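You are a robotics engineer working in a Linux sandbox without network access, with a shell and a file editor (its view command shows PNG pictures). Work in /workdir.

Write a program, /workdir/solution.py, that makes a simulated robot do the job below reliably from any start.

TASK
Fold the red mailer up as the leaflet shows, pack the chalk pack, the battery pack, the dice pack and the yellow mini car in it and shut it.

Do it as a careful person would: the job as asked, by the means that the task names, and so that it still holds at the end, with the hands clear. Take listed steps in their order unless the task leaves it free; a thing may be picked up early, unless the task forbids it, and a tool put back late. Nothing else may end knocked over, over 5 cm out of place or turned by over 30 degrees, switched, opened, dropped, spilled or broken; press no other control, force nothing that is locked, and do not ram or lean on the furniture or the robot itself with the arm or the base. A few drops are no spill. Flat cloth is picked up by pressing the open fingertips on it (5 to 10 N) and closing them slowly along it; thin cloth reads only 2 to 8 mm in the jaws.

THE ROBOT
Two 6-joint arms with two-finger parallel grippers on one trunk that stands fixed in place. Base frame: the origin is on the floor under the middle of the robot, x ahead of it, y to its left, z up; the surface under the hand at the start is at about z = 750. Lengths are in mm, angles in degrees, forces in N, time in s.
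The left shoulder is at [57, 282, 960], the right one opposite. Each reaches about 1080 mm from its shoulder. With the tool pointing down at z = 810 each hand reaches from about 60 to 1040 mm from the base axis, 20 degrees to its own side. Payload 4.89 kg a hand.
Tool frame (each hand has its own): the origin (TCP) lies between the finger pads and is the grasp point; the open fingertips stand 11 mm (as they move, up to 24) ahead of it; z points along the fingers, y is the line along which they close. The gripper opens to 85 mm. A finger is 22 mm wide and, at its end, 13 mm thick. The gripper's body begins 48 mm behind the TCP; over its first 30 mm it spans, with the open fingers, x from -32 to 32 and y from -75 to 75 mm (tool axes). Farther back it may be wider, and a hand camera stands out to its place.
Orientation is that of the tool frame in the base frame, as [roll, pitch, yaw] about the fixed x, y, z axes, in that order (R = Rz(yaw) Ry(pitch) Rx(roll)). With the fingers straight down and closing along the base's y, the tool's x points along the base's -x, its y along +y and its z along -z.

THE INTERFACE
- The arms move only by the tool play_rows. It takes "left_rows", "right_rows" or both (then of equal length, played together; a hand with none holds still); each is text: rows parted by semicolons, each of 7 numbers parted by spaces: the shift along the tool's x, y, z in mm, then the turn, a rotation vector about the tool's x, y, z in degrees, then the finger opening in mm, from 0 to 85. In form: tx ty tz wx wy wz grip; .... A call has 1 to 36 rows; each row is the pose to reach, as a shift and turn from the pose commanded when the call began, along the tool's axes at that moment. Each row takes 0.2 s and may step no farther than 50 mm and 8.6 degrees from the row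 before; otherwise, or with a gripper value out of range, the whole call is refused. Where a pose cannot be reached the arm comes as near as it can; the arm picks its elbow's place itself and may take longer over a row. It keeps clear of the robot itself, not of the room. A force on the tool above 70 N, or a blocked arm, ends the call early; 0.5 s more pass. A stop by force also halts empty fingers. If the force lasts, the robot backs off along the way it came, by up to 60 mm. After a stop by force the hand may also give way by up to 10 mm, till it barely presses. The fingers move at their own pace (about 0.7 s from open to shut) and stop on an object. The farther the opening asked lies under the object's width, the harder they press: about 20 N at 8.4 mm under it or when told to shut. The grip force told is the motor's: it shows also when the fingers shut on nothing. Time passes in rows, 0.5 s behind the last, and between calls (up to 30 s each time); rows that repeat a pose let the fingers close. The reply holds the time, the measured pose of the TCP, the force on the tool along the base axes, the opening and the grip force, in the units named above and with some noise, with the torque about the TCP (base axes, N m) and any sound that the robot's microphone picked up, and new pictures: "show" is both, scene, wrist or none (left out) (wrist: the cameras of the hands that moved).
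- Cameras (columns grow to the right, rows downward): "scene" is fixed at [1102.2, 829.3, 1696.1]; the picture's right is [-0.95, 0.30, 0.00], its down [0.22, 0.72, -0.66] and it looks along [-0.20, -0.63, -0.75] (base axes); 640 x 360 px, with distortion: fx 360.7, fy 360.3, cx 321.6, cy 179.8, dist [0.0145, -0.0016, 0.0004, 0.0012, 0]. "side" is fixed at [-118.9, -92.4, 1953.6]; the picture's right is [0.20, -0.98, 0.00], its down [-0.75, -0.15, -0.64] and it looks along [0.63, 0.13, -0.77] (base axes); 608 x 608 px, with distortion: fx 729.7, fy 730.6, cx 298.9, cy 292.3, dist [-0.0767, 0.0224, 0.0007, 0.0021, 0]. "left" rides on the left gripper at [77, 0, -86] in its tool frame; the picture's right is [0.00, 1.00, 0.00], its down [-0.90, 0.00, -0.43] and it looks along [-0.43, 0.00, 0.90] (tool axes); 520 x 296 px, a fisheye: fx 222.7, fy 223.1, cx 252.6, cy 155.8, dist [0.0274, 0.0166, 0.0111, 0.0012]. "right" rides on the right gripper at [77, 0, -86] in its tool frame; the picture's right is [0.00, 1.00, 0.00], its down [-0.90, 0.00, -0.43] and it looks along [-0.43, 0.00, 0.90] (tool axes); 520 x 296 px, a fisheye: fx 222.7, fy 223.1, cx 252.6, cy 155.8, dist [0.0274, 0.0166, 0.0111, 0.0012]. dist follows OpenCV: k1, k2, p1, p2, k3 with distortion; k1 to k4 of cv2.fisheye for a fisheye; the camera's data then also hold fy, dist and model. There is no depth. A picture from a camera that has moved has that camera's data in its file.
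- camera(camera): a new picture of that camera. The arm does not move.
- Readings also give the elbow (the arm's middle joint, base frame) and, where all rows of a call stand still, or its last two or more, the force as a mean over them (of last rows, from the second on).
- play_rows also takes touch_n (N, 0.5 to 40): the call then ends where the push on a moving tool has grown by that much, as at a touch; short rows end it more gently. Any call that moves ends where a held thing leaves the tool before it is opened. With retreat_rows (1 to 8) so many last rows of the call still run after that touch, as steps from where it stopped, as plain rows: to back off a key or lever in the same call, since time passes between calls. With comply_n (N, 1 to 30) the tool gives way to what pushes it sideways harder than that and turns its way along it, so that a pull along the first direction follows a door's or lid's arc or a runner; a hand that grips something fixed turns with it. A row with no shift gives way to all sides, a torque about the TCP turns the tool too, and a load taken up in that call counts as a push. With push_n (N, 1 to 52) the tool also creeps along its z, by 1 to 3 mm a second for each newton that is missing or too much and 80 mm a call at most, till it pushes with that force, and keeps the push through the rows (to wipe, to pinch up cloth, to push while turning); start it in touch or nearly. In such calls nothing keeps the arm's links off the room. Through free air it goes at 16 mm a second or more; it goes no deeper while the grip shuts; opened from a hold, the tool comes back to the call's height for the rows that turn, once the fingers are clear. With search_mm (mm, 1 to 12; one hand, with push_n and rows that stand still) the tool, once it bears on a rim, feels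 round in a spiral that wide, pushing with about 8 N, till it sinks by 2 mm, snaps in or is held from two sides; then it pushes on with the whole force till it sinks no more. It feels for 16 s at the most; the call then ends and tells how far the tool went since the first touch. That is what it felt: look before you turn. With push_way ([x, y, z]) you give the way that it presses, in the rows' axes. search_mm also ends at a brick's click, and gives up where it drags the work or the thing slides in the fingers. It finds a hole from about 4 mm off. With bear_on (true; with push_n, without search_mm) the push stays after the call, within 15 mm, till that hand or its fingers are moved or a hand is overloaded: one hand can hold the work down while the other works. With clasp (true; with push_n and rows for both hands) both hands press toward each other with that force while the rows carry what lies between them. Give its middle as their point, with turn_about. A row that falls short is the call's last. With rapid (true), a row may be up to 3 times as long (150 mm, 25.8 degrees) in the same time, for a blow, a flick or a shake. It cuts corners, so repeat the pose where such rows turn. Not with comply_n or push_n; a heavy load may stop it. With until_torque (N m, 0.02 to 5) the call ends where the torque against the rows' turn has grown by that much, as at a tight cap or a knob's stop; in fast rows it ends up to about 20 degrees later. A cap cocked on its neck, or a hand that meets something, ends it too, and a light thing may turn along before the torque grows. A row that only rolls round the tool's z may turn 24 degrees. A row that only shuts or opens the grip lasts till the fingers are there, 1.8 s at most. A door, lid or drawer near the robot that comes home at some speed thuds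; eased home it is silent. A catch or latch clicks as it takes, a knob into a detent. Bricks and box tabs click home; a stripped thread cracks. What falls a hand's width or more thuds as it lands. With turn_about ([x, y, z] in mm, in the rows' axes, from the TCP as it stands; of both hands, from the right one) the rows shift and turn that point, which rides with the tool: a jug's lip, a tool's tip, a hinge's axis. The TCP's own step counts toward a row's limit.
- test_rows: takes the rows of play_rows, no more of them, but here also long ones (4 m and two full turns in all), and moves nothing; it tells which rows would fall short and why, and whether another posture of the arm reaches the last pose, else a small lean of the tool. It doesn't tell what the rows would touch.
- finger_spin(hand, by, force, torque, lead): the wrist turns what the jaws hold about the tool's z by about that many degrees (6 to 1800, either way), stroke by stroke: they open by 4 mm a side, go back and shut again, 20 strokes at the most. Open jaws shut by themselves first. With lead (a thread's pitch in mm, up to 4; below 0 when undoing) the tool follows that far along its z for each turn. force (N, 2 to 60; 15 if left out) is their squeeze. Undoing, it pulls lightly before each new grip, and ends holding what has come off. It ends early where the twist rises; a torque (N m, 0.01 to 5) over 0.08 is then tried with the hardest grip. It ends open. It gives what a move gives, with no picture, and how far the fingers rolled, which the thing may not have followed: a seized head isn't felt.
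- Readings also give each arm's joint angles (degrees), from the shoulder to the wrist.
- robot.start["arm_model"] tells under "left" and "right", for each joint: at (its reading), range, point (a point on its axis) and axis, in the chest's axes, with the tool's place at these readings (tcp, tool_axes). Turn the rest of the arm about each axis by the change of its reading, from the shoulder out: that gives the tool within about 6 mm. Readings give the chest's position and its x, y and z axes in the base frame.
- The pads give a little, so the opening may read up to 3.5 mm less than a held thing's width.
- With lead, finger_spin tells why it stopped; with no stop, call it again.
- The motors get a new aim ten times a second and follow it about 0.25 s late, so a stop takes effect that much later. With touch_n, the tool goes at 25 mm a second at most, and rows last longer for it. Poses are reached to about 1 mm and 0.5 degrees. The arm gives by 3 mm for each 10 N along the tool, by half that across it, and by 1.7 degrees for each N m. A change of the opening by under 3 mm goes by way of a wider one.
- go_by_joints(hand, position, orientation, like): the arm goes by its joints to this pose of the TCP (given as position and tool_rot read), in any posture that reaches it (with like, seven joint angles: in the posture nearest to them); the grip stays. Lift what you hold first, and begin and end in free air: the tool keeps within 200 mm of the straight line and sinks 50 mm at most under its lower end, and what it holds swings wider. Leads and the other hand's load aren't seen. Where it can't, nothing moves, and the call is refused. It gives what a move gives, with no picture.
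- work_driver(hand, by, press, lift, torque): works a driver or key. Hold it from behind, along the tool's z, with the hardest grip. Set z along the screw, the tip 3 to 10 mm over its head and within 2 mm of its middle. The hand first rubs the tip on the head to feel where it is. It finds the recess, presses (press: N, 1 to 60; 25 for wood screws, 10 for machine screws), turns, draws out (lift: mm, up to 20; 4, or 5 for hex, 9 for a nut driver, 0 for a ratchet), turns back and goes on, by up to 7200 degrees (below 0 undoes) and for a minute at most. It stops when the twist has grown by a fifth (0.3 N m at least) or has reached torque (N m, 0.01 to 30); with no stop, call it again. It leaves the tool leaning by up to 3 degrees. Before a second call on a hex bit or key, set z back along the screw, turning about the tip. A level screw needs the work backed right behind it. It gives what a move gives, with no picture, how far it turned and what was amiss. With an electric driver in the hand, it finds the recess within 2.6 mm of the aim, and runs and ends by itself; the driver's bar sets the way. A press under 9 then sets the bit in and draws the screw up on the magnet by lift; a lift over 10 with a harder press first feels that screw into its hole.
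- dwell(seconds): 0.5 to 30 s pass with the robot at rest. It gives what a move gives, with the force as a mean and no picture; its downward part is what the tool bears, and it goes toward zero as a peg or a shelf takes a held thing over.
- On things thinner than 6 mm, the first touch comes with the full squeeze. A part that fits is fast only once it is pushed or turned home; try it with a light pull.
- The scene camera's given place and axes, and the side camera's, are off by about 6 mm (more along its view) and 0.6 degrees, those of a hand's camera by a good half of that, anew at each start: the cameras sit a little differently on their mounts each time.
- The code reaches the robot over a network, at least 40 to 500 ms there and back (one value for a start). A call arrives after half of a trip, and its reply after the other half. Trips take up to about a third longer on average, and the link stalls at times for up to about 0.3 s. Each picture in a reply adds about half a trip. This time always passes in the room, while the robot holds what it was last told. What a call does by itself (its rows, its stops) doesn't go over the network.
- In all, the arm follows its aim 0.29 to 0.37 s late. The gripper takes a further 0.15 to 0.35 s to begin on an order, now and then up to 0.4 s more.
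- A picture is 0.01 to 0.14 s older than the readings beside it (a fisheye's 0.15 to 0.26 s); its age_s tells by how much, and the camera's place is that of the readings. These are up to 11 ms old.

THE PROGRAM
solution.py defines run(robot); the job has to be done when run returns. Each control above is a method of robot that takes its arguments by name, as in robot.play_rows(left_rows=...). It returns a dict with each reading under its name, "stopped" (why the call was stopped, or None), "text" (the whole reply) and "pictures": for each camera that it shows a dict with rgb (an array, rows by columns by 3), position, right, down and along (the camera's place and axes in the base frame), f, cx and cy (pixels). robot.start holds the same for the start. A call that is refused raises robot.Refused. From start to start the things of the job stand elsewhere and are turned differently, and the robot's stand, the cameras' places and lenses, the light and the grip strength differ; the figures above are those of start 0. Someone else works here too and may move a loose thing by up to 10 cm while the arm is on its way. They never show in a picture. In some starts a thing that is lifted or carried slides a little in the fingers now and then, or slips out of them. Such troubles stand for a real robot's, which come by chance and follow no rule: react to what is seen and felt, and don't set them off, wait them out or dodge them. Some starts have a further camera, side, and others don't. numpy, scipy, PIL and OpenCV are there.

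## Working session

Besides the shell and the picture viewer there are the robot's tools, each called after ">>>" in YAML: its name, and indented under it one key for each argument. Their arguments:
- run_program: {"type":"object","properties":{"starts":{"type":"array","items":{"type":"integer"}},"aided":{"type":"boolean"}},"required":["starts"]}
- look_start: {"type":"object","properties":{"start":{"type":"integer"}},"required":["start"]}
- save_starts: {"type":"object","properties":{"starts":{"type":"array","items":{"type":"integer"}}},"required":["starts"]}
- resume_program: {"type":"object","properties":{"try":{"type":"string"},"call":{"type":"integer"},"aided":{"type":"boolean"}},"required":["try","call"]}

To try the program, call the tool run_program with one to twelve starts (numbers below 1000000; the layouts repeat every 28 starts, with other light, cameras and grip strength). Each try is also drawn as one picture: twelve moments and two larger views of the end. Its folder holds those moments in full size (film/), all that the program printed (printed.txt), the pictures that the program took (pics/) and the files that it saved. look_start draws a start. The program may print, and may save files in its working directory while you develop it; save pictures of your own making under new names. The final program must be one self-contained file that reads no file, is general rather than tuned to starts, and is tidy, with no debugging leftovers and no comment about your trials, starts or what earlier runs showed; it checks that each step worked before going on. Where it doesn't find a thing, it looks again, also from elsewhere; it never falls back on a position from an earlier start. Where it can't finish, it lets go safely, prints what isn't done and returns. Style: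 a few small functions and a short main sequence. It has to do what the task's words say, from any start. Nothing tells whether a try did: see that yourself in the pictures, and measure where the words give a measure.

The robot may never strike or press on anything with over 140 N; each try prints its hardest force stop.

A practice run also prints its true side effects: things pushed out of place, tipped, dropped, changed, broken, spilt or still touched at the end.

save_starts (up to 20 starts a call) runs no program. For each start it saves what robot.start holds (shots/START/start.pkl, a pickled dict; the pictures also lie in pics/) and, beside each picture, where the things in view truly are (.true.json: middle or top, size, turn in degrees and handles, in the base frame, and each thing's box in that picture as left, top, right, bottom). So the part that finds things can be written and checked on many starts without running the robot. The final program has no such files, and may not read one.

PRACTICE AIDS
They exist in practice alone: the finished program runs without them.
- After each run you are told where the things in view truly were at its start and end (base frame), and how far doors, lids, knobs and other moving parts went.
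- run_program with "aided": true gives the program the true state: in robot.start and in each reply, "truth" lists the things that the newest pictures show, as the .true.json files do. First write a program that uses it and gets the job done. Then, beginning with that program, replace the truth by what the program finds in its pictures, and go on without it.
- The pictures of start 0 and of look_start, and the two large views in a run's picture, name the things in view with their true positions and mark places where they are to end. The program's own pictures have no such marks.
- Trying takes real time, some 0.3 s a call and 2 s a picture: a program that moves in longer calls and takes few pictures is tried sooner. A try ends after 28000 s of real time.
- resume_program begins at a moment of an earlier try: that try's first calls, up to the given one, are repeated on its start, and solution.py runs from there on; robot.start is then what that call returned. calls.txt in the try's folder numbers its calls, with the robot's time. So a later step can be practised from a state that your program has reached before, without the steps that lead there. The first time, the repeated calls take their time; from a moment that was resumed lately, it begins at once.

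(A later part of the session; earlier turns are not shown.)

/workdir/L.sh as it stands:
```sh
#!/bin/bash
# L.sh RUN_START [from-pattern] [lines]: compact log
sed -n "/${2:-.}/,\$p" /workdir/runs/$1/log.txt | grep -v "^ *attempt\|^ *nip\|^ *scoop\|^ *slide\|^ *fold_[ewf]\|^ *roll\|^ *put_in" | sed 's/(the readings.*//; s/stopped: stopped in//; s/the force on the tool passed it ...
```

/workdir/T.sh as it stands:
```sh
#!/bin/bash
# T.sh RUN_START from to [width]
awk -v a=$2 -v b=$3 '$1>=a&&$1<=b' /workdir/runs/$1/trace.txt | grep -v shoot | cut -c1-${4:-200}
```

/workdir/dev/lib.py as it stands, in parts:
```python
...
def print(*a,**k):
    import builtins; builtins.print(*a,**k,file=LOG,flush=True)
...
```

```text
truly, at the start (base frame, mm): red mailer middle [785.0, 124.0, 751.0], turned -152.0 degrees; chalk pack middle [753.0, -309.0, 767.0], turned 31.0 degrees; red mailer inside top [787.0, 120.0, 753.0], turned -152.0 degrees; battery pack middle [714.0, -251.0, 767.0], turned 37.0 degrees; dice pack middle [674.0, -193.0, 768.0], turned 44.0 degrees; yellow mini car middle [792.0, -367.0, 769.0], turned 28.0 degrees; red mailer right front ear middle [635.0, 139.0, 751.0], turned to -0.0 degrees (shut 90.0, open 0.0); red mailer right inner wall middle [611.0, 30.0, 751.0], turned to 0.0 degrees (shut 90.0, open 0.0); red mailer right wall top middle [639.0, 45.0, 751.0], turned to 0.0 degrees (shut 90.0, open 0.0); red mailer right outer wall middle [668.0, 61.0, 751.0], turned to -0.0 degrees (shut 90.0, open 0.0); goods board middle [733.0, -280.0, 754.0], turned 34.0 degrees; red mailer front wall middle [745.0, 199.0, 751.0], turned to 0.0 degrees (shut 90.0, open 0.0); red mailer right back ear middle [715.0, -10.0, 751.0], turned to 0.0 degrees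 (shut 90.0, open 0.0); red mailer right lid wing middle [766.0, -81.0, 751.0], turned to 0.0 degrees (shut 90.0, open 0.0); red mailer back wall middle [826.0, 48.0, 751.0], turned to -0.0 degrees (shut 90.0, open 0.0); red mailer left front ear middle [855.0, 257.0, 751.0], turned to -0.0 degrees (shut 90.0, open 0.0)
truly, at the end (base frame, mm): red mailer middle [642.0, 18.0, 751.0], turned 46.0 degrees; chalk pack middle [601.0, -26.0, 761.0], turned 136.0 degrees; red mailer inside top [639.0, 21.0, 753.0], turned 46.0 degrees; battery pack middle [619.0, 1.0, 761.0], turned 136.0 degrees; dice pack middle [640.0, 17.0, 762.0], turned 136.0 degrees; yellow mini car middle [665.0, 49.0, 763.0], turned 136.0 degrees; red mailer left wall top middle [572.0, -54.0, 810.0], turned to 92.0 degrees (shut 90.0, open 0.0); red mailer left lid wing middle [579.0, -46.0, 787.0], turned to 95.5 degrees (shut 90.0, open 0.0); red mailer left outer wall middle [570.0, -56.0, 781.0], turned to 89.5 degrees (shut 90.0, open 0.0); red mailer left inner wall middle [575.0, -51.0, 781.0], turned to 87.3 degrees (shut 90.0, open 0.0); red mailer left back ear middle [550.0, -32.0, 779.0], turned to 89.5 degrees (shut 90.0, open 0.0); red mailer left front ear middle [595.0, -76.0, 780.0], turned to 89.5 degrees (shut 90.0, open 0.0); red mailer lid middle [642.0, 19.0, 808.0], turned to 91.1 degrees (shut 90.0, open 0.0); red mailer back wall middle [602.0, 57.0, 781.0], turned to 91.3 degrees (shut 90.0, open 0.0); red mailer right wall top middle [711.0, 91.0, 810.0], turned to 92.3 degrees (shut 90.0, open 0.0); red mailer front wall middle [683.0, -21.0, 781.0], turned to 89.1 degrees (shut 90.0, open 0.0)
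truly, parts that move: red mailer right front ear turns from 90 (shut) to 0 (open) degrees: -0 at the start, -68.9 to 154.9 on the way, 89.5 at the end; red mailer right inner wall turns from 90 (shut) to 0 (open) degrees: 0 at the start, -0.2 to 108.4 on the way, 87 at the end; red mailer right wall top turns from 90 (shut) to 0 (open) degrees: 0 at the start, -0.2 to 98.3 on the way, 92.3 at the end; red mailer right outer wall turns from 90 (shut) to 0 (open) degrees: -0 at the start, -0.1 to 90.4 on the way, 89.5 at the end; red mailer front wall turns from 90 (shut) to 0 (open) degrees: 0 at the start, 0 to 158 on the way, 89.1 at the end; red mailer right back ear turns from 90 (shut) to 0 (open) degrees: 0 at the start, -70.6 to 150.7 on the way, 89.5 at the end; red mailer right lid wing turns from 90 (shut) to 0 (open) degrees: 0 at the start, 0 to 159.3 on the way, 95.1 at the end; red mailer back wall turns from 90 (shut) to 0 (open) degrees: -0 at the start, -0 to 158.5 on the way, 91.3 at the end
The mailer is folded, packed and shut.

start 97: the program ran to its end; ended at 1552 s after 829 calls; force stops 0; side effects: none; picture: runs/061_start97/film.png
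truly, at the start (base frame, mm): red mailer middle [818.0, 261.0, 751.0], turned -141.0 degrees; chalk pack middle [631.0, -101.0, 767.0], turned 28.0 degrees; red mailer inside top [820.0, 258.0, 753.0], turned -141.0 degrees; battery pack middle [595.0, -42.0, 767.0], turned 35.0 degrees; dice pack middle [558.0, 18.0, 768.0], turned 41.0 degrees; yellow mini car middle [668.0, -161.0, 769.0], turned 26.0 degrees; goods board middle [613.0, -72.0, 754.0], turned 32.0 degrees; red mailer right front ear middle [668.0, 248.0, 751.0], turned to -0.0 degrees (shut 90.0, open 0.0); red mailer right inner wall middle [664.0, 136.0, 751.0], turned to 0.0 degrees (shut 90.0, open 0.0); red mailer right wall top middle [689.0, 156.0, 751.0], turned to 0.0 degrees (shut 90.0, open 0.0); red mailer right outer wall middle [715.0, 177.0, 751.0], turned to -0.0 degrees (shut 90.0, open 0.0); red mailer front wall middle [763.0, 328.0, 751.0], turned to 0.0 degrees (shut 90.0, open 0.0); red mailer right lid wing middle [838.0, 57.0, 751.0], turned to 0.0 degrees (shut 90.0, open 0.0); red mailer right back ear middle [775.0, 117.0, 751.0], turned to 0.0 degrees (shut 90.0, open 0.0)
truly, at the end (base frame, mm): red mailer middle [690.0, 180.0, 751.0], turned 47.0 degrees; chalk pack middle [650.0, 138.0, 761.0], turned 138.0 degrees; red mailer inside top [687.0, 183.0, 753.0], turned 47.0 degrees; battery pack middle [672.0, 162.0, 761.0], turned 138.0 degrees; dice pack middle [689.0, 181.0, 762.0], turned 138.0 degrees; yellow mini car middle [715.0, 213.0, 763.0], turned 138.0 degrees; red mailer left wall top middle [623.0, 107.0, 810.0], turned to 91.9 degrees (shut 90.0, open 0.0); red mailer left lid wing middle [630.0, 116.0, 787.0], turned to 100.2 degrees (shut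 90.0, open 0.0); red mailer left outer wall middle [620.0, 104.0, 781.0], turned to 89.5 degrees (shut 90.0, open 0.0); red mailer left inner wall middle [625.0, 109.0, 781.0], turned to 87.4 degrees (shut 90.0, open 0.0); red mailer left front ear middle [646.0, 85.0, 780.0], turned to 89.5 degrees (shut 90.0, open 0.0); red mailer left back ear middle [600.0, 128.0, 779.0], turned to 89.5 degrees (shut 90.0, open 0.0); red mailer lid middle [690.0, 181.0, 808.0], turned to 91.1 degrees (shut 90.0, open 0.0); red mailer back wall middle [649.0, 218.0, 781.0], turned to 91.3 degrees (shut 90.0, open 0.0); goods board middle [613.0, -72.0, 754.0], turned 32.0 degrees; red mailer front wall middle [732.0, 142.0, 781.0], turned to 89.1 degrees (shut 90.0, open 0.0)
truly, parts that move: red mailer right front ear turns from 90 (shut) to 0 (open) degrees: -0 at the start, -68 to 149.8 on the way, 89.5 at the end; red mailer right inner wall turns from 90 (shut) to 0 (open) degrees: 0 at the start, 0 to 109.6 on the way, 87.2 at the end; red mailer right wall top turns from 90 (shut) to 0 (open) degrees: 0 at the start, 0 to 98.6 on the way, 92.1 at the end; red mailer right outer wall turns from 90 (shut) to 0 (open) degrees: -0 at the start, -0 to 90.4 on the way, 89.5 at the end; red mailer front wall turns from 90 (shut) to 0 (open) degrees: 0 at the start, 0 to 157.7 on the way, 89.1 at the end; red mailer right lid wing turns from 90 (shut) to 0 (open) degrees: 0 at the start, -0.6 to 164.6 on the way, 98.4 at the end; red mailer right back ear turns from 90 (shut) to 0 (open) degrees: 0 at the start, -70 to 148.7 on the way, 89.5 at the end; red mailer left front ear turns from 90 (shut) to 0 (open) degrees: -0 at the start, -68 to 155.3 on the way, 89.5 at the end
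The mailer is folded, packed and shut.

start 99: the program ran to its end; ended at 1456 s after 765 calls; force stops 0; side effects: none; picture: runs/061_start99/film.png
truly, at the start (base frame, mm): red mailer middle [757.0, 290.0, 751.0], turned -166.0 degrees; chalk pack middle [630.0, -171.0, 767.0], turned 50.0 degrees; red mailer inside top [758.0, 286.0, 753.0], turned -166.0 degrees; battery pack middle [574.0, -129.0, 767.0], turned 56.0 degrees; dice pack middle [518.0, -87.0, 768.0], turned 63.0 degrees; yellow mini car middle [686.0, -213.0, 769.0], turned 47.0 degrees; red mailer front wall middle [736.0, 374.0, 751.0], turned to 0.0 degrees (shut 90.0, open 0.0); red mailer right front ear middle [615.0, 342.0, 751.0], turned to -0.0 degrees (shut 90.0, open 0.0); red mailer right outer wall middle [628.0, 258.0, 751.0], turned to -0.0 degrees (shut 90.0, open 0.0); red mailer right wall top middle [596.0, 250.0, 751.0], turned to 0.0 degrees (shut 90.0, open 0.0); goods board middle [602.0, -150.0, 754.0], turned 53.0 degrees; red mailer back wall middle [777.0, 207.0, 751.0], turned to -0.0 degrees (shut 90.0, open 0.0); red mailer left front ear middle [858.0, 402.0, 751.0], turned to -0.0 degrees (shut 90.0, open 0.0); red mailer right inner wall middle [564.0, 243.0, 751.0], turned to 0.0 degrees (shut 90.0, open 0.0); red mailer right back ear middle [656.0, 178.0, 751.0], turned to 0.0 degrees (shut 90.0, open 0.0); red mailer left outer wall middle [886.0, 322.0, 751.0], turned to -0.0 degrees (shut 90.0, open 0.0)
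truly, at the end (base frame, mm): red mailer middle [603.0, 123.0, 751.0], turned -79.0 degrees; chalk pack middle [594.0, 181.0, 761.0], turned 10.0 degrees; red mailer inside top [607.0, 124.0, 753.0], turned -79.0 degrees; battery pack middle [601.0, 149.0, 761.0], turned 10.0 degrees; dice pack middle [606.0, 124.0, 762.0], turned 10.0 degrees; yellow mini car middle [613.0, 84.0, 763.0], turned 10.0 degrees; red mailer left wall top middle [585.0, 222.0, 810.0], turned to 92.1 degrees (shut 90.0, open 0.0); red mailer right wall top middle [621.0, 25.0, 810.0], turned to 91.3 degrees (shut 90.0, open 0.0); red mailer left front ear middle [553.0, 216.0, 780.0], turned to 89.5 degrees (shut 90.0, open 0.0); red mailer right front ear middle [590.0, 19.0, 780.0], turned to 89.5 degrees (shut 90.0, open 0.0); red mailer left lid wing middle [587.0, 211.0, 787.0], turned to 96.7 degrees (shut 90.0, open 0.0); red mailer right lid wing middle [620.0, 36.0, 787.0], turned to 97.9 degrees (shut 90.0, open 0.0); red mailer left outer wall middle [584.0, 225.0, 781.0], turned to 89.5 degrees (shut 90.0, open 0.0); red mailer left inner wall middle [586.0, 218.0, 781.0], turned to 87.2 degrees (shut 90.0, open 0.0); red mailer lid middle [603.0, 123.0, 808.0], turned to 91.2 degrees (shut 90.0, open 0.0); red mailer right outer wall middle [622.0, 21.0, 781.0], turned to 89.5 degrees (shut 90.0, open 0.0)
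truly, parts that move: red mailer front wall turns from 90 (shut) to 0 (open) degrees: 0 at the start, 0 to 158.4 on the way, 89 at the end; red mailer right front ear turns from 90 (shut) to 0 (open) degrees: -0 at the start, -70.1 to 155.2 on the way, 89.5 at the end; red mailer right outer wall turns from 90 (shut) to 0 (open) degrees: -0 at the start, -0.1 to 90.5 on the way, 89.5 at the end; red mailer right wall top turns from 90 (shut) to 0 (open) degrees: 0 at the start, 0 to 98.5 on the way, 91.3 at the end; red mailer back wall turns from 90 (shut) to 0 (open) degrees: -0 at the start, -0 to 159 on the way, 91.3 at the end; red mailer left front ear turns from 90 (shut) to 0 (open) degrees: -0 at the start, -70.1 to 154.4 on the way, 89.5 at the end; red mailer right inner wall turns from 90 (shut) to 0 (open) degrees: 0 at the start, 0 to 108.8 on the way, 87.9 at the end; red mailer right back ear turns from 90 (shut) to 0 (open) degrees: 0 at the start, -72.3 to 146.8 on the way, 89.5 at the end
The mailer is folded, packed and shut.

start 101: the program ran to its end; ended at 1305 s after 756 calls; force stops 0; side effects: none; picture: runs/061_start101/film.png
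truly, at the start (base frame, mm): red mailer middle [673.0, 151.0, 751.0], turned -114.0 degrees; chalk pack middle [555.0, -198.0, 767.0], turned -158.0 degrees; red mailer inside top [676.0, 149.0, 753.0], turned -114.0 degrees; battery pack middle [585.0, -261.0, 767.0], turned -151.0 degrees; dice pack middle [616.0, -325.0, 768.0], turned -145.0 degrees; yellow mini car middle [525.0, -135.0, 769.0], turned -160.0 degrees; goods board middle [570.0, -230.0, 754.0], turned -154.0 degrees; red mailer right front ear middle [544.0, 72.0, 751.0], turned to -0.0 degrees (shut 90.0, open 0.0); red mailer front wall middle [594.0, 186.0, 751.0], turned to 0.0 degrees (shut 90.0, open 0.0); red mailer right outer wall middle [618.0, 30.0, 751.0], turned to -0.0 degrees (shut 90.0, open 0.0); red mailer right wall top middle [605.0, 0.0, 751.0], turned to 0.0 degrees (shut 90.0, open 0.0); red mailer right inner wall middle [592.0, -30.0, 751.0], turned to 0.0 degrees (shut 90.0, open 0.0); red mailer left front ear middle [646.0, 300.0, 751.0], turned to -0.0 degrees (shut 90.0, open 0.0); red mailer right back ear middle [699.0, 3.0, 751.0], turned to 0.0 degrees (shut 90.0, open 0.0); red mailer back wall middle [751.0, 116.0, 751.0], turned to -0.0 degrees (shut 90.0, open 0.0); red mailer left outer wall middle [727.0, 272.0, 751.0], turned to -0.0 degrees (shut 90.0, open 0.0)
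truly, at the end (base frame, mm): red mailer middle [643.0, 148.0, 751.0], turned -85.0 degrees; chalk pack middle [641.0, 212.0, 761.0], turned -176.0 degrees; red mailer inside top [647.0, 149.0, 753.0], turned -85.0 degrees; battery pack middle [643.0, 180.0, 761.0], turned -176.0 degrees; dice pack middle [645.0, 154.0, 762.0], turned -176.0 degrees; yellow mini car middle [651.0, 110.0, 763.0], turned -175.0 degrees; red mailer right wall top middle [651.0, 49.0, 810.0], turned to 92.0 degrees (shut 90.0, open 0.0); red mailer left wall top middle [635.0, 248.0, 810.0], turned to 92.1 degrees (shut 90.0, open 0.0); red mailer right front ear middle [619.0, 46.0, 780.0], turned to 89.5 degrees (shut 90.0, open 0.0); red mailer right lid wing middle [651.0, 59.0, 787.0], turned to 96.9 degrees (shut 90.0, open 0.0); red mailer left front ear middle [603.0, 246.0, 780.0], turned to 89.5 degrees (shut 90.0, open 0.0); red mailer right outer wall middle [651.0, 45.0, 781.0], turned to 89.5 degrees (shut 90.0, open 0.0); red mailer right inner wall middle [651.0, 52.0, 781.0], turned to 87.3 degrees (shut 90.0, open 0.0); red mailer lid middle [643.0, 148.0, 808.0], turned to 91.2 degrees (shut 90.0, open 0.0); red mailer left lid wing middle [636.0, 238.0, 787.0], turned to 96.1 degrees (shut 90.0, open 0.0); red mailer left outer wall middle [635.0, 252.0, 781.0], turned to 89.5 degrees (shut 90.0, open 0.0)
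truly, parts that move: red mailer right front ear turns from 90 (shut) to 0 (open) degrees: -0 at the start, -69.4 to 155.1 on the way, 89.5 at the end; red mailer front wall turns from 90 (shut) to 0 (open) degrees: 0 at the start, 0 to 158.1 on the way, 89 at the end; red mailer right outer wall turns from 90 (shut) to 0 (open) degrees: -0 at the start, -0.1 to 90.4 on the way, 89.5 at the end; red mailer right wall top turns from 90 (shut) to 0 (open) degrees: 0 at the start, 0 to 98.5 on the way, 92 at the end; red mailer right inner wall turns from 90 (shut) to 0 (open) degrees: 0 at the start, 0 to 109.1 on the way, 87.3 at the end; red mailer left front ear turns from 90 (shut) to 0 (open) degrees: -0 at the start, -69.4 to 151.5 on the way, 89.5 at the end; red mailer right back ear turns from 90 (shut) to 0 (open) degrees: 0 at the start, -69.8 to 146.3 on the way, 89.5 at the end; red mailer back wall turns from 90 (shut) to 0 (open) degrees: -0 at the start, -0 to 158.3 on the way, 91.2 at the end
The mailer is folded, packed and shut.
```

```bash
cd /workdir; ./L.sh 061_start93 "" 200 190 | grep -v "move_mailer #\|search #\|snap\|veto" | head -60; cat > /tmp/endstate.py <<'E'
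import pickle,sys,glob
for d in sorted(glob.glob('runs/%s_start*'%sys.argv[1])):
    R=pickle.load(open(d+'/looks.pkl','rb')); T=R[-1]['truth']
    bad=[(k[11:],round(v['now'])) for k,v in T.items() if 'now' in v and abs(v['now']-90)>5 and not('wing' in k and 90<v['now']<101)]
    print(d,len([k for k,v in T.items() if 'now' in v]),bad)
E
python /tmp/endstate.py 061
```

```text
RAISE THE FRONT WALL way 50 left c28 t59
 survey #11 c81 [ 738. 166. -153.] .96 fw=45 ERR [0.9 0.3 0.3] TRUE fw=46
FOLD THE BACK WALL way 7 right c81 t154
 fold_back #15 c116 [ 738. 167. -154.] .71 bw=19 l=8 ERR [ 1.1 -1.1 0.2] TRUE bw=19 l=7
 survey #16 c131 [ 737. 168. -154.] .94 bw=93 l=-16 rbe=-44 lbe=-41 ERR [ 1.3 -1. 0.8] TRUE bw=94 l=-17 rbe=-42 lbe=-42
FOLD THE FRONT WALL way 12 left c131 t255
  TROUBLE something is in the way of the holding hand c139
 survey #18 c145 [ 745. 165. -159.] .93 fw=45 ERR [ 0.8 0.5 -0.1] TRUE fw=46
FOLD THE FRONT WALL way 14 left c145 t283
 survey #21 c173 [ 745. 163. -159.] .89 fw=92 rfe=-37 lfe=-35 ERR [1.7 0.6 0.6] TRUE fw=94 bw=85 rfe=-39 lfe=-39
FOLD THE RIGHT EARS way 1 right c173 t354
 survey #25 c211 [ 742. 182. -172.] .82 rfe=88 rbe=88 fw=86 bw=92 ERR [0. 0. 0.2] TRUE fw=87 bw=93 rfe=90 rbe=-8
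MOVE c211 t430
  to [ 622.   142.  -131.8]
 survey #27 c230 [ 622. 142. -132.] .86 ERR [ 1.5 -0.6 0. ] TRUE bw=84 rbe=-8
FOLD THE LEFT EARS way 0 left c230 t500
 survey #31 c268 [ 621. 143. -132.] .85 lfe=87 lbe=87 fw=87 bw=86 ERR [ 1.5 0.1 -0.1] TRUE fw=88 bw=87 rbe=-8 lfe=89 lbe=88
ROLL THE LEFT SIDE WALL way 0 left c268 t567
   heard: click, click
 survey #37 c331 [ 622. 144. -132.] .87 fw=87 low=88 lwt=94 liw=88 ERR [ 0.5 0.6 -0.1] TRUE fw=88 rbe=-8 low=90 lwt=91 liw=89
ROLL THE RIGHT SIDE WALL way 1 right c331 t674
   heard: click, click
 survey #43 c395 [ 623. 143. -132.] .83 fw=85 row=88 rwt=93 riw=88 ERR [ 1. -0.1 -0.1] TRUE fw=88 rbe=-65 row=90 rwt=93 riw=87
FOLD THE RIGHT LID WING way 1 right c395 t783
 survey #46 c423 [ 625. 141. -132.] .84 rlw=98 l=-22 ERR [ 1.1 -0.6 -0.2] TRUE l=-22 rbe=-61 rlw=98
MOVE c423 t844
  to [645.1  81.4 -72.2]
 survey #48 c442 [645. 83. -72.] .88 ERR [ 2. -1.2 -0.2] TRUE rbe=-61
FOLD THE LEFT LID WING way 0 left c442 t912
 survey #51 c472 [646. 84. -72.] .89 llw=99 l=-20 ERR [ 0.9 -0.9 -0.1] TRUE l=-21 rbe=-61 llw=100
CREASE THE TUCK FLAP way 4 left c472 t975
 fold_tuck #53 c486 [647. 84. -72.] .68 l=-23 tf=-2 ERR [ 1.4 -1.3 0.2] TRUE l=-21 rbe=-60
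 survey #54 c503 [648. 84. -72.] .86 tf=54 l=-22 ERR [0.9 0.1 0.8] TRUE l=-21 tf=57 rbe=-60
PACK THE CHALK PACK way 0 left c508 t1040
 survey #61 c541 [648. 84. -72.] .86 ERR [0.8 0.4 0.6] TRUE rbe=-60
PACK THE BATTERY PACK way 0 left c549 t1101
 survey #69 c584 [648. 84. -73.] .85 ERR [0.7 0.5 0.5] TRUE rbe=-60
PACK THE DICE PACK way 0 left c591 t1165
 survey #77 c624 [648. 84. -73.] .87 ERR [0.6 0.4 0.5] TRUE rbe=-60
PACK THE YELLOW MINI CAR way 0 left c632 t1227
 survey #85 c664 [648. 84. -73.] .87 ERR [0.9 0.1 0.5] TRUE rbe=-61
SHUT THE LID way 0 left c666 t1280
 shut_lid #88 c681 [649. 84. -73.] .77 l=-23 ERR [ 1.1 -0.5 0.3] TRUE l=-21 rbe=-61
 survey #89 c700 [650. 82. -73.] .87 bw=91 l=89 tf=86 ERR [0.8 1.4 0.2] TRUE bw=91 l=92 tf=88 rbe=-70
PRESS THE LID HOME way 0 left c700 t1345
 press_lid #90 c706 [650. 82. -73.] .84 ERR [1.1 1. 0.1] TRUE rbe=-70
 survey #91 c719 [650. 82. -73.] .87 bw=91 l=89 tf=86 ERR [1.4 0.6 0.1] TRUE bw=91 l=92 tf=88 rbe=-70
END cpu 216 mem 183
runs/061_start101 16 []
runs/061_start26 16 []
runs/061_start67 16 []
runs/061_start68 16 []
runs/061_start85 16 []
runs/061_start88 16 []
runs/061_start89 16 []
runs/061_start90 16 []
runs/061_start93 16 [('right back ear', -70)]
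runs/061_start94 16 []
runs/061_start97 16 []
runs/061_start99 16 []
```

View /workdir/runs/061_start93/film.png

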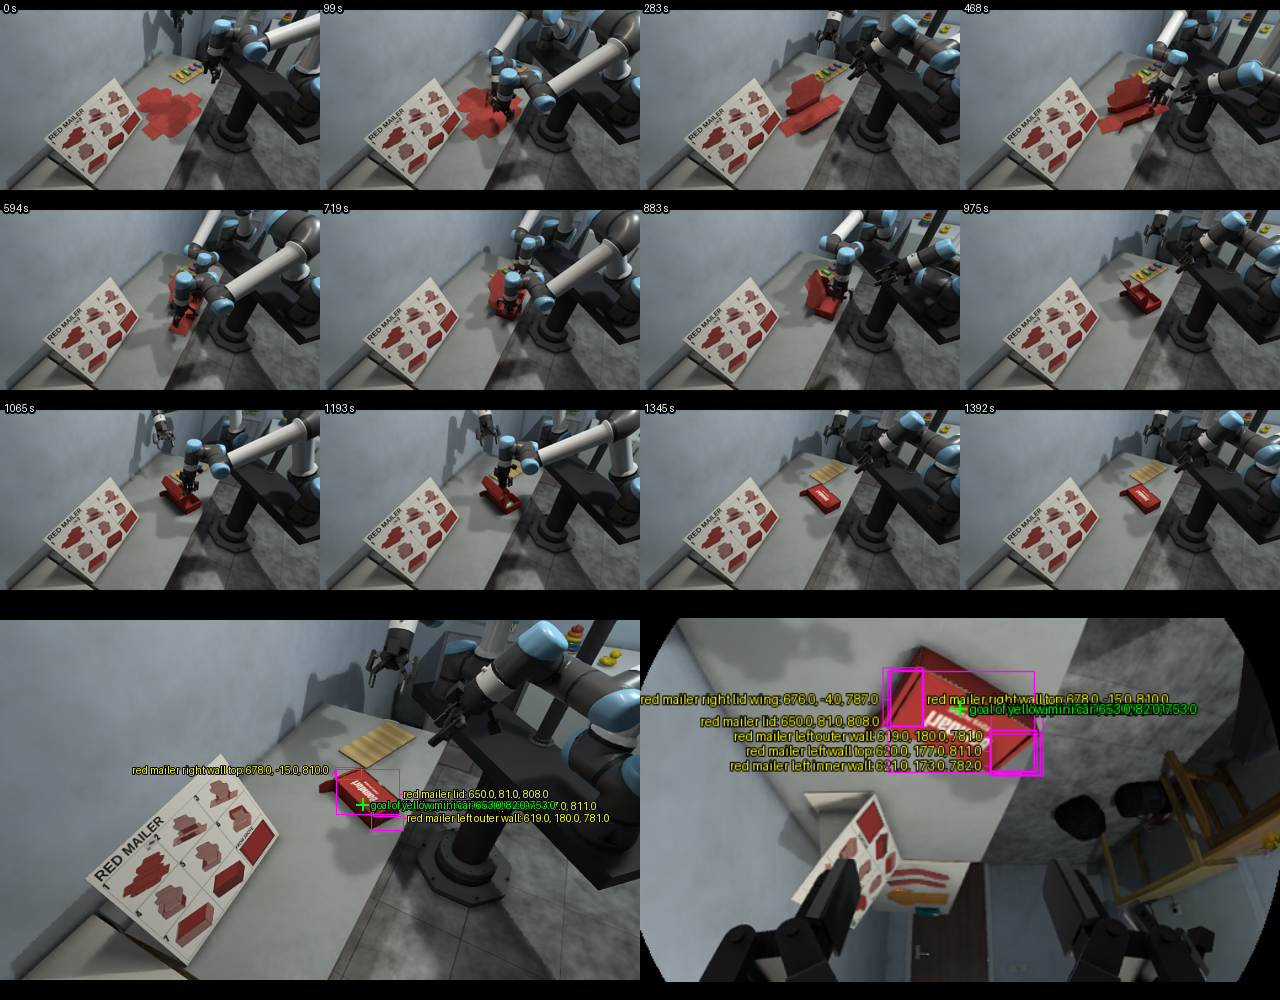

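```bash
cd /workdir; ./T.sh 061_start93 131 140 230; echo; ./T.sh 061_start93 173 206 200; grep -n "fold_ears #" runs/061_start93/log.txt
```

```text
132 265 attempt:1720 L [ 93.5 -118.7 326.7] F[ 0.4 0.9 -0.8] g84.9 *R [ 68.6 21.1 139.6] F[ 0.5 -0.8 0.1] g0.1 
137 272 attempt:1723 L [ 94. -118. 326.8] F[-0.1 -0.2 -0.1] g84.9 *R [69.7 21.1 48. ] F[2. 1.2 6.9] g0.1 
138 273 attempt:1731 L [ 93.9 -118. 326.8] F[-0.6 -0.1 -0.2] g84.9 *R [68.6 20.8 64.2] F[-0.3 0.8 -0.4] g0.1 
139 274 attempt:1732 L [ 93.8 -117.8 326.7] F[-0.7 -0.1 -0.4] g84.9 *R [ 71.6 22.6 141.9] F[0.5 1. 0.2] g0.1 
140 277 go_to_first:1070 *L [ 95.4 -120. 325.8] F[-0.5 0.1 0.1] g84.9 R [ 71.5 22.1 142.4] F[-0.2 0.2 0.6] g0.1 

174 362 attempt:1720 *L [-58.9 -10.6 140.1] F[-0.8 -0.2 0.8] g0.2 R [155.3 113.6 326.1] F[-0.7 1. 0.5] g85.3 
175 363 attempt:1720 *L [-55.2 -9.6 139. ] F[-0.1 0. -0.8] g0.2 R [155.1 113.5 326.1] F[-0.2 -0.5 0. ] g85.3 
180 372 attempt:1723 *L [-58.3 -10.6 9.4] F[-0.2 -0.7 -0.6] g0.2 R [154.3 113.4 326.2] F[ 0.2 -0.2 0.2] g85.3 
181 373 attempt:1724 *L [-58.3 -10.7 9.5] F[-0.4 0. -0.5] g0.2 R [154.3 113.4 326.2] F[ 0.2 -0.7 0.6] g85.3 
182 375 bear_down:524 *L [-59.3 -11.1 3.9] F[12.3 -7.4 39. ] g0.2 R [155.2 112.9 327.2] F[ 0.1 0.7 -0.1] g85.3 
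183 376 bear_down:525 *L [-59.3 -11. 3.8] F[ 7.6 -3.8 39.7] g0.2 R [155.1 113. 327.2] F[-0.1 -0.5 -0.4] g85.3 
184 382 fold_ears:1451 L [-59.5 -10.9 3.8] F[ 7.7 -3.7 39.9] g0.2 *R [ 174.1 -112.2 76.2] F[-0.2 -0.3 0.7] g0.2 
189 386 fold_ears:1453 L [-59.9 -11.1 3.8] F[ 6.4 -2.2 40.5] g0.2 *R [ 149.3 -112.8 34.8] F[ 0.1 0.9 -0.9] g0.2 
190 389 fold_ears:1454 L [-60.7 -10.5 3.7] F[ 5.5 -0.9 39.7] g0.2 *R [ 76.9 -26. 15. ] F[ 0.8 0.8 -0.3] g0.2 
191 394 fold_ears:1455 L [-60.8 -10.5 3.7] F[ 5.3 -0.8 38.8] g0.2 R [ 76.8 -25.9 14.8] F[0.3 0.2 0.7] g0.2 
192 397 fold_ears:1456 L [-60.8 -10.6 3.7] F[ 1.7 -2.2 39.1] g0.2 *R [181.1 -23.3 89.7] F[0.6 0.3 0.8] g0.2 
193 399 fold_ears:1451 L [-60.9 -10.5 3.7] F[ 2.1 -1.4 39.2] g0.2 *R [178. 113.8 75. ] F[-0.6 -1.4 0. ] g0.2 
194 400 fold_ears:1451 L [-60.9 -10.5 3.7] F[ 1.8 -1.5 38.5] g0.2 *R [174. 112.6 75.4] F[-0.8 -0.1 0.2] g0.2 
199 404 fold_ears:1453 L [-60.6 -11.1 3.7] F[ 1.6 -2.3 40.5] g0.2 *R [148.9 110.7 33.4] F[-0.2 -1.3 -0.4] g0.2 
200 407 fold_ears:1454 L [-65.4 -14.9 4.1] F[-10.3 -9.6 38.1] g0.2 *R [81.5 28.6 17.7] F[22. 1.6 4. ] g0.2 
201 412 fold_ears:1455 L [-65.9 -14.5 4.1] F[-11. -7.9 37.4] g0.2 R [80.9 29. 17.5] F[19.7 3.1 3. ] g0.2 
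202 415 fold_ears:1456 L [-64.9 -15. 3.7] F[-7.7 -9.2 38.6] g0.2 *R [179.6 27.3 91.7] F[-0.3 1.1 -0.2] g0.2 
203 416 attempt:1731 *L [-62.8 -16.6 10.9] F[0.9 0.4 0.5] g0.2 R [178.6 27.5 91.1] F[0.5 0.2 0.1] g0.2 
204 417 attempt:1732 *L [-53.6 -9. 142. ] F[-0.6 -1.3 -0.1] g0.2 R [178.6 27.5 91.1] F[ 1.4 -0.1 -0.3] g0.2 
205 418 attempt:1732 *L [-55.7 -10.2 138.1] F[ 0.2 -0.4 0.7] g0.2 R [178.7 27.5 91.2] F[ 0.1 -0.1 -0.4] g0.2 
206 423 go_to_first:1070 *L [ 105.4 -115.4 326.2] F[-0.7 0.8 -0.4] g85.2 R [178.8 27.2 91.1] F[-0.3 -0.2 -0.1] g0.2 
23: fold_ears #23 c188 [ 744. 162. -160.] sh0.81 1s ERR [-0.1 -0.2 0.4] TRUE bw=85
24: fold_ears #24 c198 [ 745. 161. -159.] sh0.81 1s ERR [-0.3 0.8 -0. ] TRUE bw=85 rfe=90
32: fold_ears #29 c246 [ 622. 143. -132.] sh0.83 1s ERR [ 0.6 -0.4 -0. ] TRUE bw=84 rbe=-8
33: fold_ears #30 c255 [ 622. 143. -132.] sh0.80 1s ERR [ 0.9 -0.3 -0. ] TRUE bw=84 rbe=-8 lfe=89 lbe=-33
```

```bash
cd /workdir; sed -n 1,270p src/50_seeing.py
```

```text
# ---------------------------------------------------------------- pictures

class View:
    """One picture: how it maps to space, where it is red and where the robot or the leaflet hides things."""

    sights, casts = {}, {}

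    def __init__(self, rig, camera, picture):
        self.camera, self.lens, self.mount = camera, picture, rig.mounts[camera]
        self.given = Pose(picture["position"], np.c_[picture["right"], picture["down"], picture["along"]])
        rgb = cv2.GaussianBlur(picture["rgb"].astype(np.float32), (0, 0), .6) + 2
        self.rgb = rgb / white_of(rgb, self.casts.setdefault(camera, white_of(rgb, 1, 1.5)), 1.2)
        r, g, b = self.rgb.transpose(2, 0, 1)
        self.redness = r - (g + b) / 2
        red = (r > 1.5 * g) & (r > 1.5 * b) & (g < 1.35 * b)
        red &= ndimage.binary_erosion(red) | (self.redness > .55 * ndimage.maximum_filter(self.redness, 3))
        self.hidden, near_robot = self.robot_masks(rig)
        dark = (self.rgb.max(2) < np.where(near_robot, .45, .15)) & ~red
        self.card = np.where(red, 1, np.where(self.hidden | ndimage.binary_dilation(dark), 0, -1)).astype(np.float32)
        if rig.room:
            self.mask_leaflet(rig.room.leaflet)

    @property
    def pose(self):
        return self.given @ Pose(self.mount[:3], turn(self.mount[3:], 1.0))

    def project(self, points):
        x, y, z = np.moveaxis(self.pose.inverse().apply(points), -1, 0)
        k = self.lens["dist"]
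        if self.lens["model"] == "fisheye":
            radius = np.hypot(x, y) + 1e-9
            angle = np.arctan2(radius, z)
            scale = angle * np.polyval([*k[::-1], 1], angle * angle) / radius
            u, v = x * scale, y * scale
        else:
            x, y = np.clip(np.array([x, y]) / np.maximum(z, 1), -2, 2)
            square = x * x + y * y
            scale = np.polyval([k[4], k[1], k[0], 1], square) + 2 * (k[2] * y + k[3] * x)
            u, v = x * scale + k[3] * square, y * scale + k[2] * square
        return np.stack([self.lens["f"] * u + self.lens["cx"], self.lens["fy"] * v + self.lens["cy"]], -1)

    def rays(self, pixels=None):
        """The direction in which these pixels look, or all; none beyond the picture."""
        if self.camera not in self.sights:
            lens, (rows, columns) = self.lens, np.indices(self.rgb.shape[:2])
            flat = np.stack([(columns - lens["cx"]) / lens["f"], (rows - lens["cy"]) / lens["fy"]], -1)
            undistort = cv2.fisheye.undistortPoints if lens["model"] == "fisheye" else cv2.undistortPoints
            flat = undistort(flat.reshape(-1, 1, 2), np.eye(3), np.array(lens["dist"], float)).reshape(flat.shape)
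            self.sights[self.camera] = unit(np.dstack([flat, np.ones(rows.shape)])).transpose(2, 0, 1).astype(np.float32)
        parts = [part if pixels is None else read_off(part, pixels) for part in self.sights[self.camera]]
        return np.stack(parts, -1) @ self.pose.R.T.astype(np.float32)

    def robot_masks(self, rig):
        """Where the picture shows the arms, and where it might."""
        def cover(balls, radii):
            balls = (balls - self.pose.p).astype(np.float32)
            mask = (rays @ balls.T > np.sqrt(np.maximum(0, dot(balls, balls) - radii ** 2))).any(-1)
            return cv2.resize(mask.astype(np.uint8), self.rgb.shape[1::-1], interpolation=cv2.INTER_NEAREST) > 0

        rays, sure, maybe = self.rays()[::2, ::2], False, False
        for name, hand in rig.hands.items():
            balls = posture(name, [hand.measured().opened(min(hand.opening, 85))]).balls[0, 0]
            if name == self.camera:
                sure, maybe = sure | cover(balls[TOOL][:4], TOOL_RADII[:4]), maybe | cover(balls[TOOL][:6], TOOL_RADII[:6] + 25)
            else:
                sure, maybe = sure | cover(balls, RADII + 6), maybe | cover(balls, RADII + 35)
            sure |= cover(SHOULDER[name] - np.outer((0, 70, 140), Z), np.full(3, 80))
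        return sure, maybe

    def mask_leaflet(self, leaflet):
        x, y = pierce(leaflet_sheet(leaflet), self.pose.p, self.rays())
        self.card[(abs(x) < SHEET[0] / 2 + 8) & (abs(y) < SHEET[1] / 2 + 8)] = 0

    def sample(self, image, points):
        """What a map of this picture holds where it shows the points."""
        return read_off(image, self.project(points))


def white_of(rgb, cast, spread):
    """The colour of the lighter ones among those pixels that are about grey, given the camera's colour cast."""
    pixels = rgb[::4, ::4].reshape(-1, 3)
    grey = pixels[(pixels / cast).max(1) < spread * (pixels / cast).min(1)]
    return np.median(grey[grey.sum(1) >= np.median(grey.sum(1))], 0)


def read_off(image, pixels):
    return ndimage.map_coordinates(image, np.moveaxis(pixels[..., ::-1], -1, 0), order=1)


def pierce(plane, eye, rays):
    """Where rays from the eye meet the xy plane of a pose, in its axes; far out where they miss it."""
    eye, rays = plane.inverse().apply(eye), rays @ plane.R
    reach = -eye[2] / np.where(rays[..., 2] * eye[2] < 0, rays[..., 2], -1e-9 * eye[2])
    return eye[0] + reach * rays[..., 0], eye[1] + reach * rays[..., 1]


def best_place(score, around, span, step):
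    """The place (x, y, yaw) that scores best and its score: first on a grid, then on finer ones."""
    span, step = vec(*span), vec(*step)
    for _ in range(3):
        offsets = [np.arange(-(half // stride), half // stride + 1) * stride for half, stride in zip(span, step)]
        places = around + np.array(list(itertools.product(*offsets)))
        scores = in_batches(score, places, 1000)
        around, span, step = places[scores.argmax()], np.minimum(span, step * 1.01), step / 3
    return around, scores.max()


def contrast(view, image, inner, outer, limit):
    """A score for places: by how much a map is higher at the inner points of a thing than at the outer ones."""
    def score(places):
        inside, outside = (view.sample(image, placed(points, places)) for points in (inner, outer))
        return np.clip(np.where(inside * outside == 0, 0, inside - outside), -limit, limit).mean(-1) / limit
    return score


def rim_pairs(size, gaps):
    """Points just inside and just outside the rim of a rectangle."""
    rim, out = rim_of(rectangle(size), 40)
    return (np.vstack([rim + s * gap * out for gap in gaps]) for s in (-1, 1))


# ---------------------------------------------------------------- finding the room

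CELL = 5.0
PLAN = np.stack(np.meshgrid(np.arange(0, 1400, CELL), np.arange(-1000, 1200, CELL), TABLE), -1)[:, :, 0]


def find_blank(view):
    """The place of the flat blank: the largest red patch on the plane of the table, within the arms' reach."""
    patches, count = ndimage.label((view.sample(view.card, PLAN) > 0) & (norm(PLAN[..., :2] - (100, 0)) < 1000))
    if not count:
        raise Trouble("nothing red is in view")
    middle = PLAN[patches == np.bincount(patches.ravel())[1:].argmax() + 1].mean(0)
    place, score = best_place(overlap([view], Mailer()), vec(*middle[:2], 0), (120, 120, 180), (15, 15, 9))
    if score < .6:
        raise Trouble("no flat blank is in view")
    return place


def edge_map(views):
    """For each cell of the table's plane, the edge that the views show there, as the square of its normal."""
    edges, count = 0, 1
    for view in views:
        pixels = view.project(PLAN)
        plain = ndimage.binary_erosion(read_off(view.card, pixels) < -.99)
        for channel in np.log(view.rgb).transpose(2, 0, 1):
            down, across = np.gradient(read_off(channel, pixels))
            slope = across + 1j * down
            edges = edges + plain * slope ** 2 / (abs(slope) ** 2 + .04 ** 2)
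        count = count + plain
    return edges / count


def find_table(views, blank):
    """The place of the table's front edge: a long straight edge before the blank, with another a table's depth behind."""
    edges, line = edge_map(views), np.arange(-600, 600, 12)[:, None] * X

    def place(guesses):
        return np.c_[blank[:2] - guesses[:, :1] * heading(guesses[:, 2] + 90)[:, :2], guesses[:, 2]]

    def score(guesses):
        points = placed(np.vstack([line, line + DEPTH * Y]), place(guesses))
        found = read_off(edges, (points - PLAN[0, 0])[..., :2] / CELL).mean(-1)
        return -(found * np.exp(-2j * np.radians(guesses[:, 2]))).real

    facing = atan(blank[1], blank[0]) - 90
    return place(best_place(score, vec(DEPTH / 2, 0, facing), (DEPTH / 2 - 30, 0, 90), (6, 1, 1))[0][None])[0]


def in_all(scores):
    return lambda places: sum(score(places) for score in scores)


def on_the_table(table, what, scores, swing, step):
    """The place on the table that scores best."""
    def place(guesses):
        return np.c_[placed(at_height(guesses[:, :2], 0), table[None])[0, :, :2], guesses[:, 2] + table[2]]

    guess, best = best_place(lambda guesses: in_all(scores)(place(guesses)), vec(0, DEPTH / 2, 0),
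                             (800, DEPTH / 2 - 40, swing), (24, 24, step))
    if best < .3:
        raise Trouble(f"the {what} is not in view")
    return place(guess[None])[0]


def leaflet_score(view, blank):
    """A score for places of the leaflet, whose paper is warmer in colour than wall and table."""
    warm = np.clip(np.log(view.rgb[..., 0] / view.rgb[..., 2]), -.1, .2) + 1
    warm[shows(view, Mailer(blank), view.rays()) | view.hidden | (view.rgb.max(2) < .15)] = 0
    return contrast(view, warm, *(LEANING_SHEET.apply(points) for points in rim_pairs(SHEET, (6, 22))), .1)


def board_score(view):
    r, g, b = view.rgb.transpose(2, 0, 1)
    wood = np.where(view.hidden | (view.card > 0), 0, 1 + (g > 1.2 * b) * (r > g) * 1.0)
    return contrast(view, wood, *(points + BOARD[2] * Z for points in rim_pairs(BOARD, (6, 20))), 1)


def find_room(views, blank):
    table = find_table(views, blank)
    leaflet = on_the_table(table, "leaflet", [leaflet_score(view, blank) for view in views], 35, 7)
    for view in views:
        view.mask_leaflet(leaflet)
    return Room(table, leaflet, on_the_table(table, "board", [board_score(view) for view in views], 90, 12))


# ---------------------------------------------------------------- measuring the mailer

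Outline = namedtuple("Outline", "points panels errors slopes due")


def overlap(views, mailer):
    """A score for places: how much of the mailer would lie where the pictures are red."""
    points = mailer.points(COARSE)
    return lambda places: np.mean([view.sample(view.card, placed(points, places)).mean(-1) for view in views], 0)


def faces_toward(view, mailer):
    """The pose of that face of each panel which the camera sees."""
    frame, eye = mailer.frame, view.pose.p
    poses = {name: frame @ pose for name, pose in folded(mailer.angles).items()}
    return {name: pose.backed(-CARD * ((eye - pose.p) @ pose.R[:, 2] > 0)) for name, pose in poses.items()}


def shows(view, mailer, rays, names=PANELS):
    """Which of the rays meet one of these panels."""
    met, eye, faces = np.zeros(rays.shape[:-1], bool), view.pose.p, faces_toward(view, mailer)
    for name in names:
        spots = np.stack([*pierce(faces[name], eye, rays), np.ones(met.shape)], -1)
        met |= (spots @ BOUNDS[name].T).max(-1) < 0
    return met


def outline_errors(view, mailer, reach):
    """Points of the mailer's outline that the view shows, each with its panel and how far off the seen edge is.

    Also gives, for each point, by how much a shift of it would lessen that error.  Errors are in
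    multiples of what is usual.
    """
    faces = faces_toward(view, mailer)
    points = np.vstack([faces[name].apply(RIMS[name][0]) for name in PANELS])
    outward = np.vstack([RIMS[name][1] @ faces[name].R.T for name in PANELS])
    panel = np.repeat(np.arange(len(PANELS)), [len(RIMS[name][0]) for name in PANELS])
    normals = np.array([face.R[:, 2] for face in faces.values()])[panel]
    pixels = view.project(points)
    slopes = np.stack([view.project(points + axis) - pixels for axis in (X, Y, Z)], 1)
    across = unit(dot(slopes.swapaxes(1, 2), np.cross(normals, outward)[:, None])[:, ::-1] * (1, -1) + 1e-9)
    slopes = dot(slopes, across[:, None])
    sense = np.sign(dot(slopes, outward))[:, None]
    across, slopes = across * sense, slopes * sense

    def beside(offsets):
        return pixels[:, None] + across[:, None] * offsets[..., None]

    probes = beside(np.maximum(1, norm(slopes))[:, None] * vec(-1.5, 1.5, 4))
    rays = view.rays(probes)
    outlined = (shows(view, mailer, rays) == (True, False, False)).all(1) & (norm(rays).min(1) > .9)
    offsets = np.arange(-reach, reach + .1, .5)
    red = read_off(view.card, beside(offsets)) > .5
    ends = np.where(red[:, :-1] & ~red[:, 1:], abs(offsets[:-1]), np.inf)
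    around = offsets[ends.argmin(1), None] + np.linspace(-2.5, 2.5, 11)
    card, redness = read_off(view.card, beside(around)), read_off(view.redness, beside(around))
    good = outlined & np.isfinite(ends.min(1)) & (card[:, :2].min(1) > .9) & (card[:, -2:].max(1) < -.9)
    share = (redness - redness[:, -1:]) / np.maximum(redness[:, :1] - redness[:, -1:], .02)
    errors = around[:, 0] + .5 * share.clip(0, 1.1).sum(1) - .25
    usual = np.hypot(.6, .7 * norm(slopes))
    due = outlined & (abs(read_off(view.card, beside(vec(-2, 2)))).min(1) > .9)
    return Outline(points[good], panel[good], (errors / usual)[good], (slopes / usual[:, None])[good], (due | good).sum())
```

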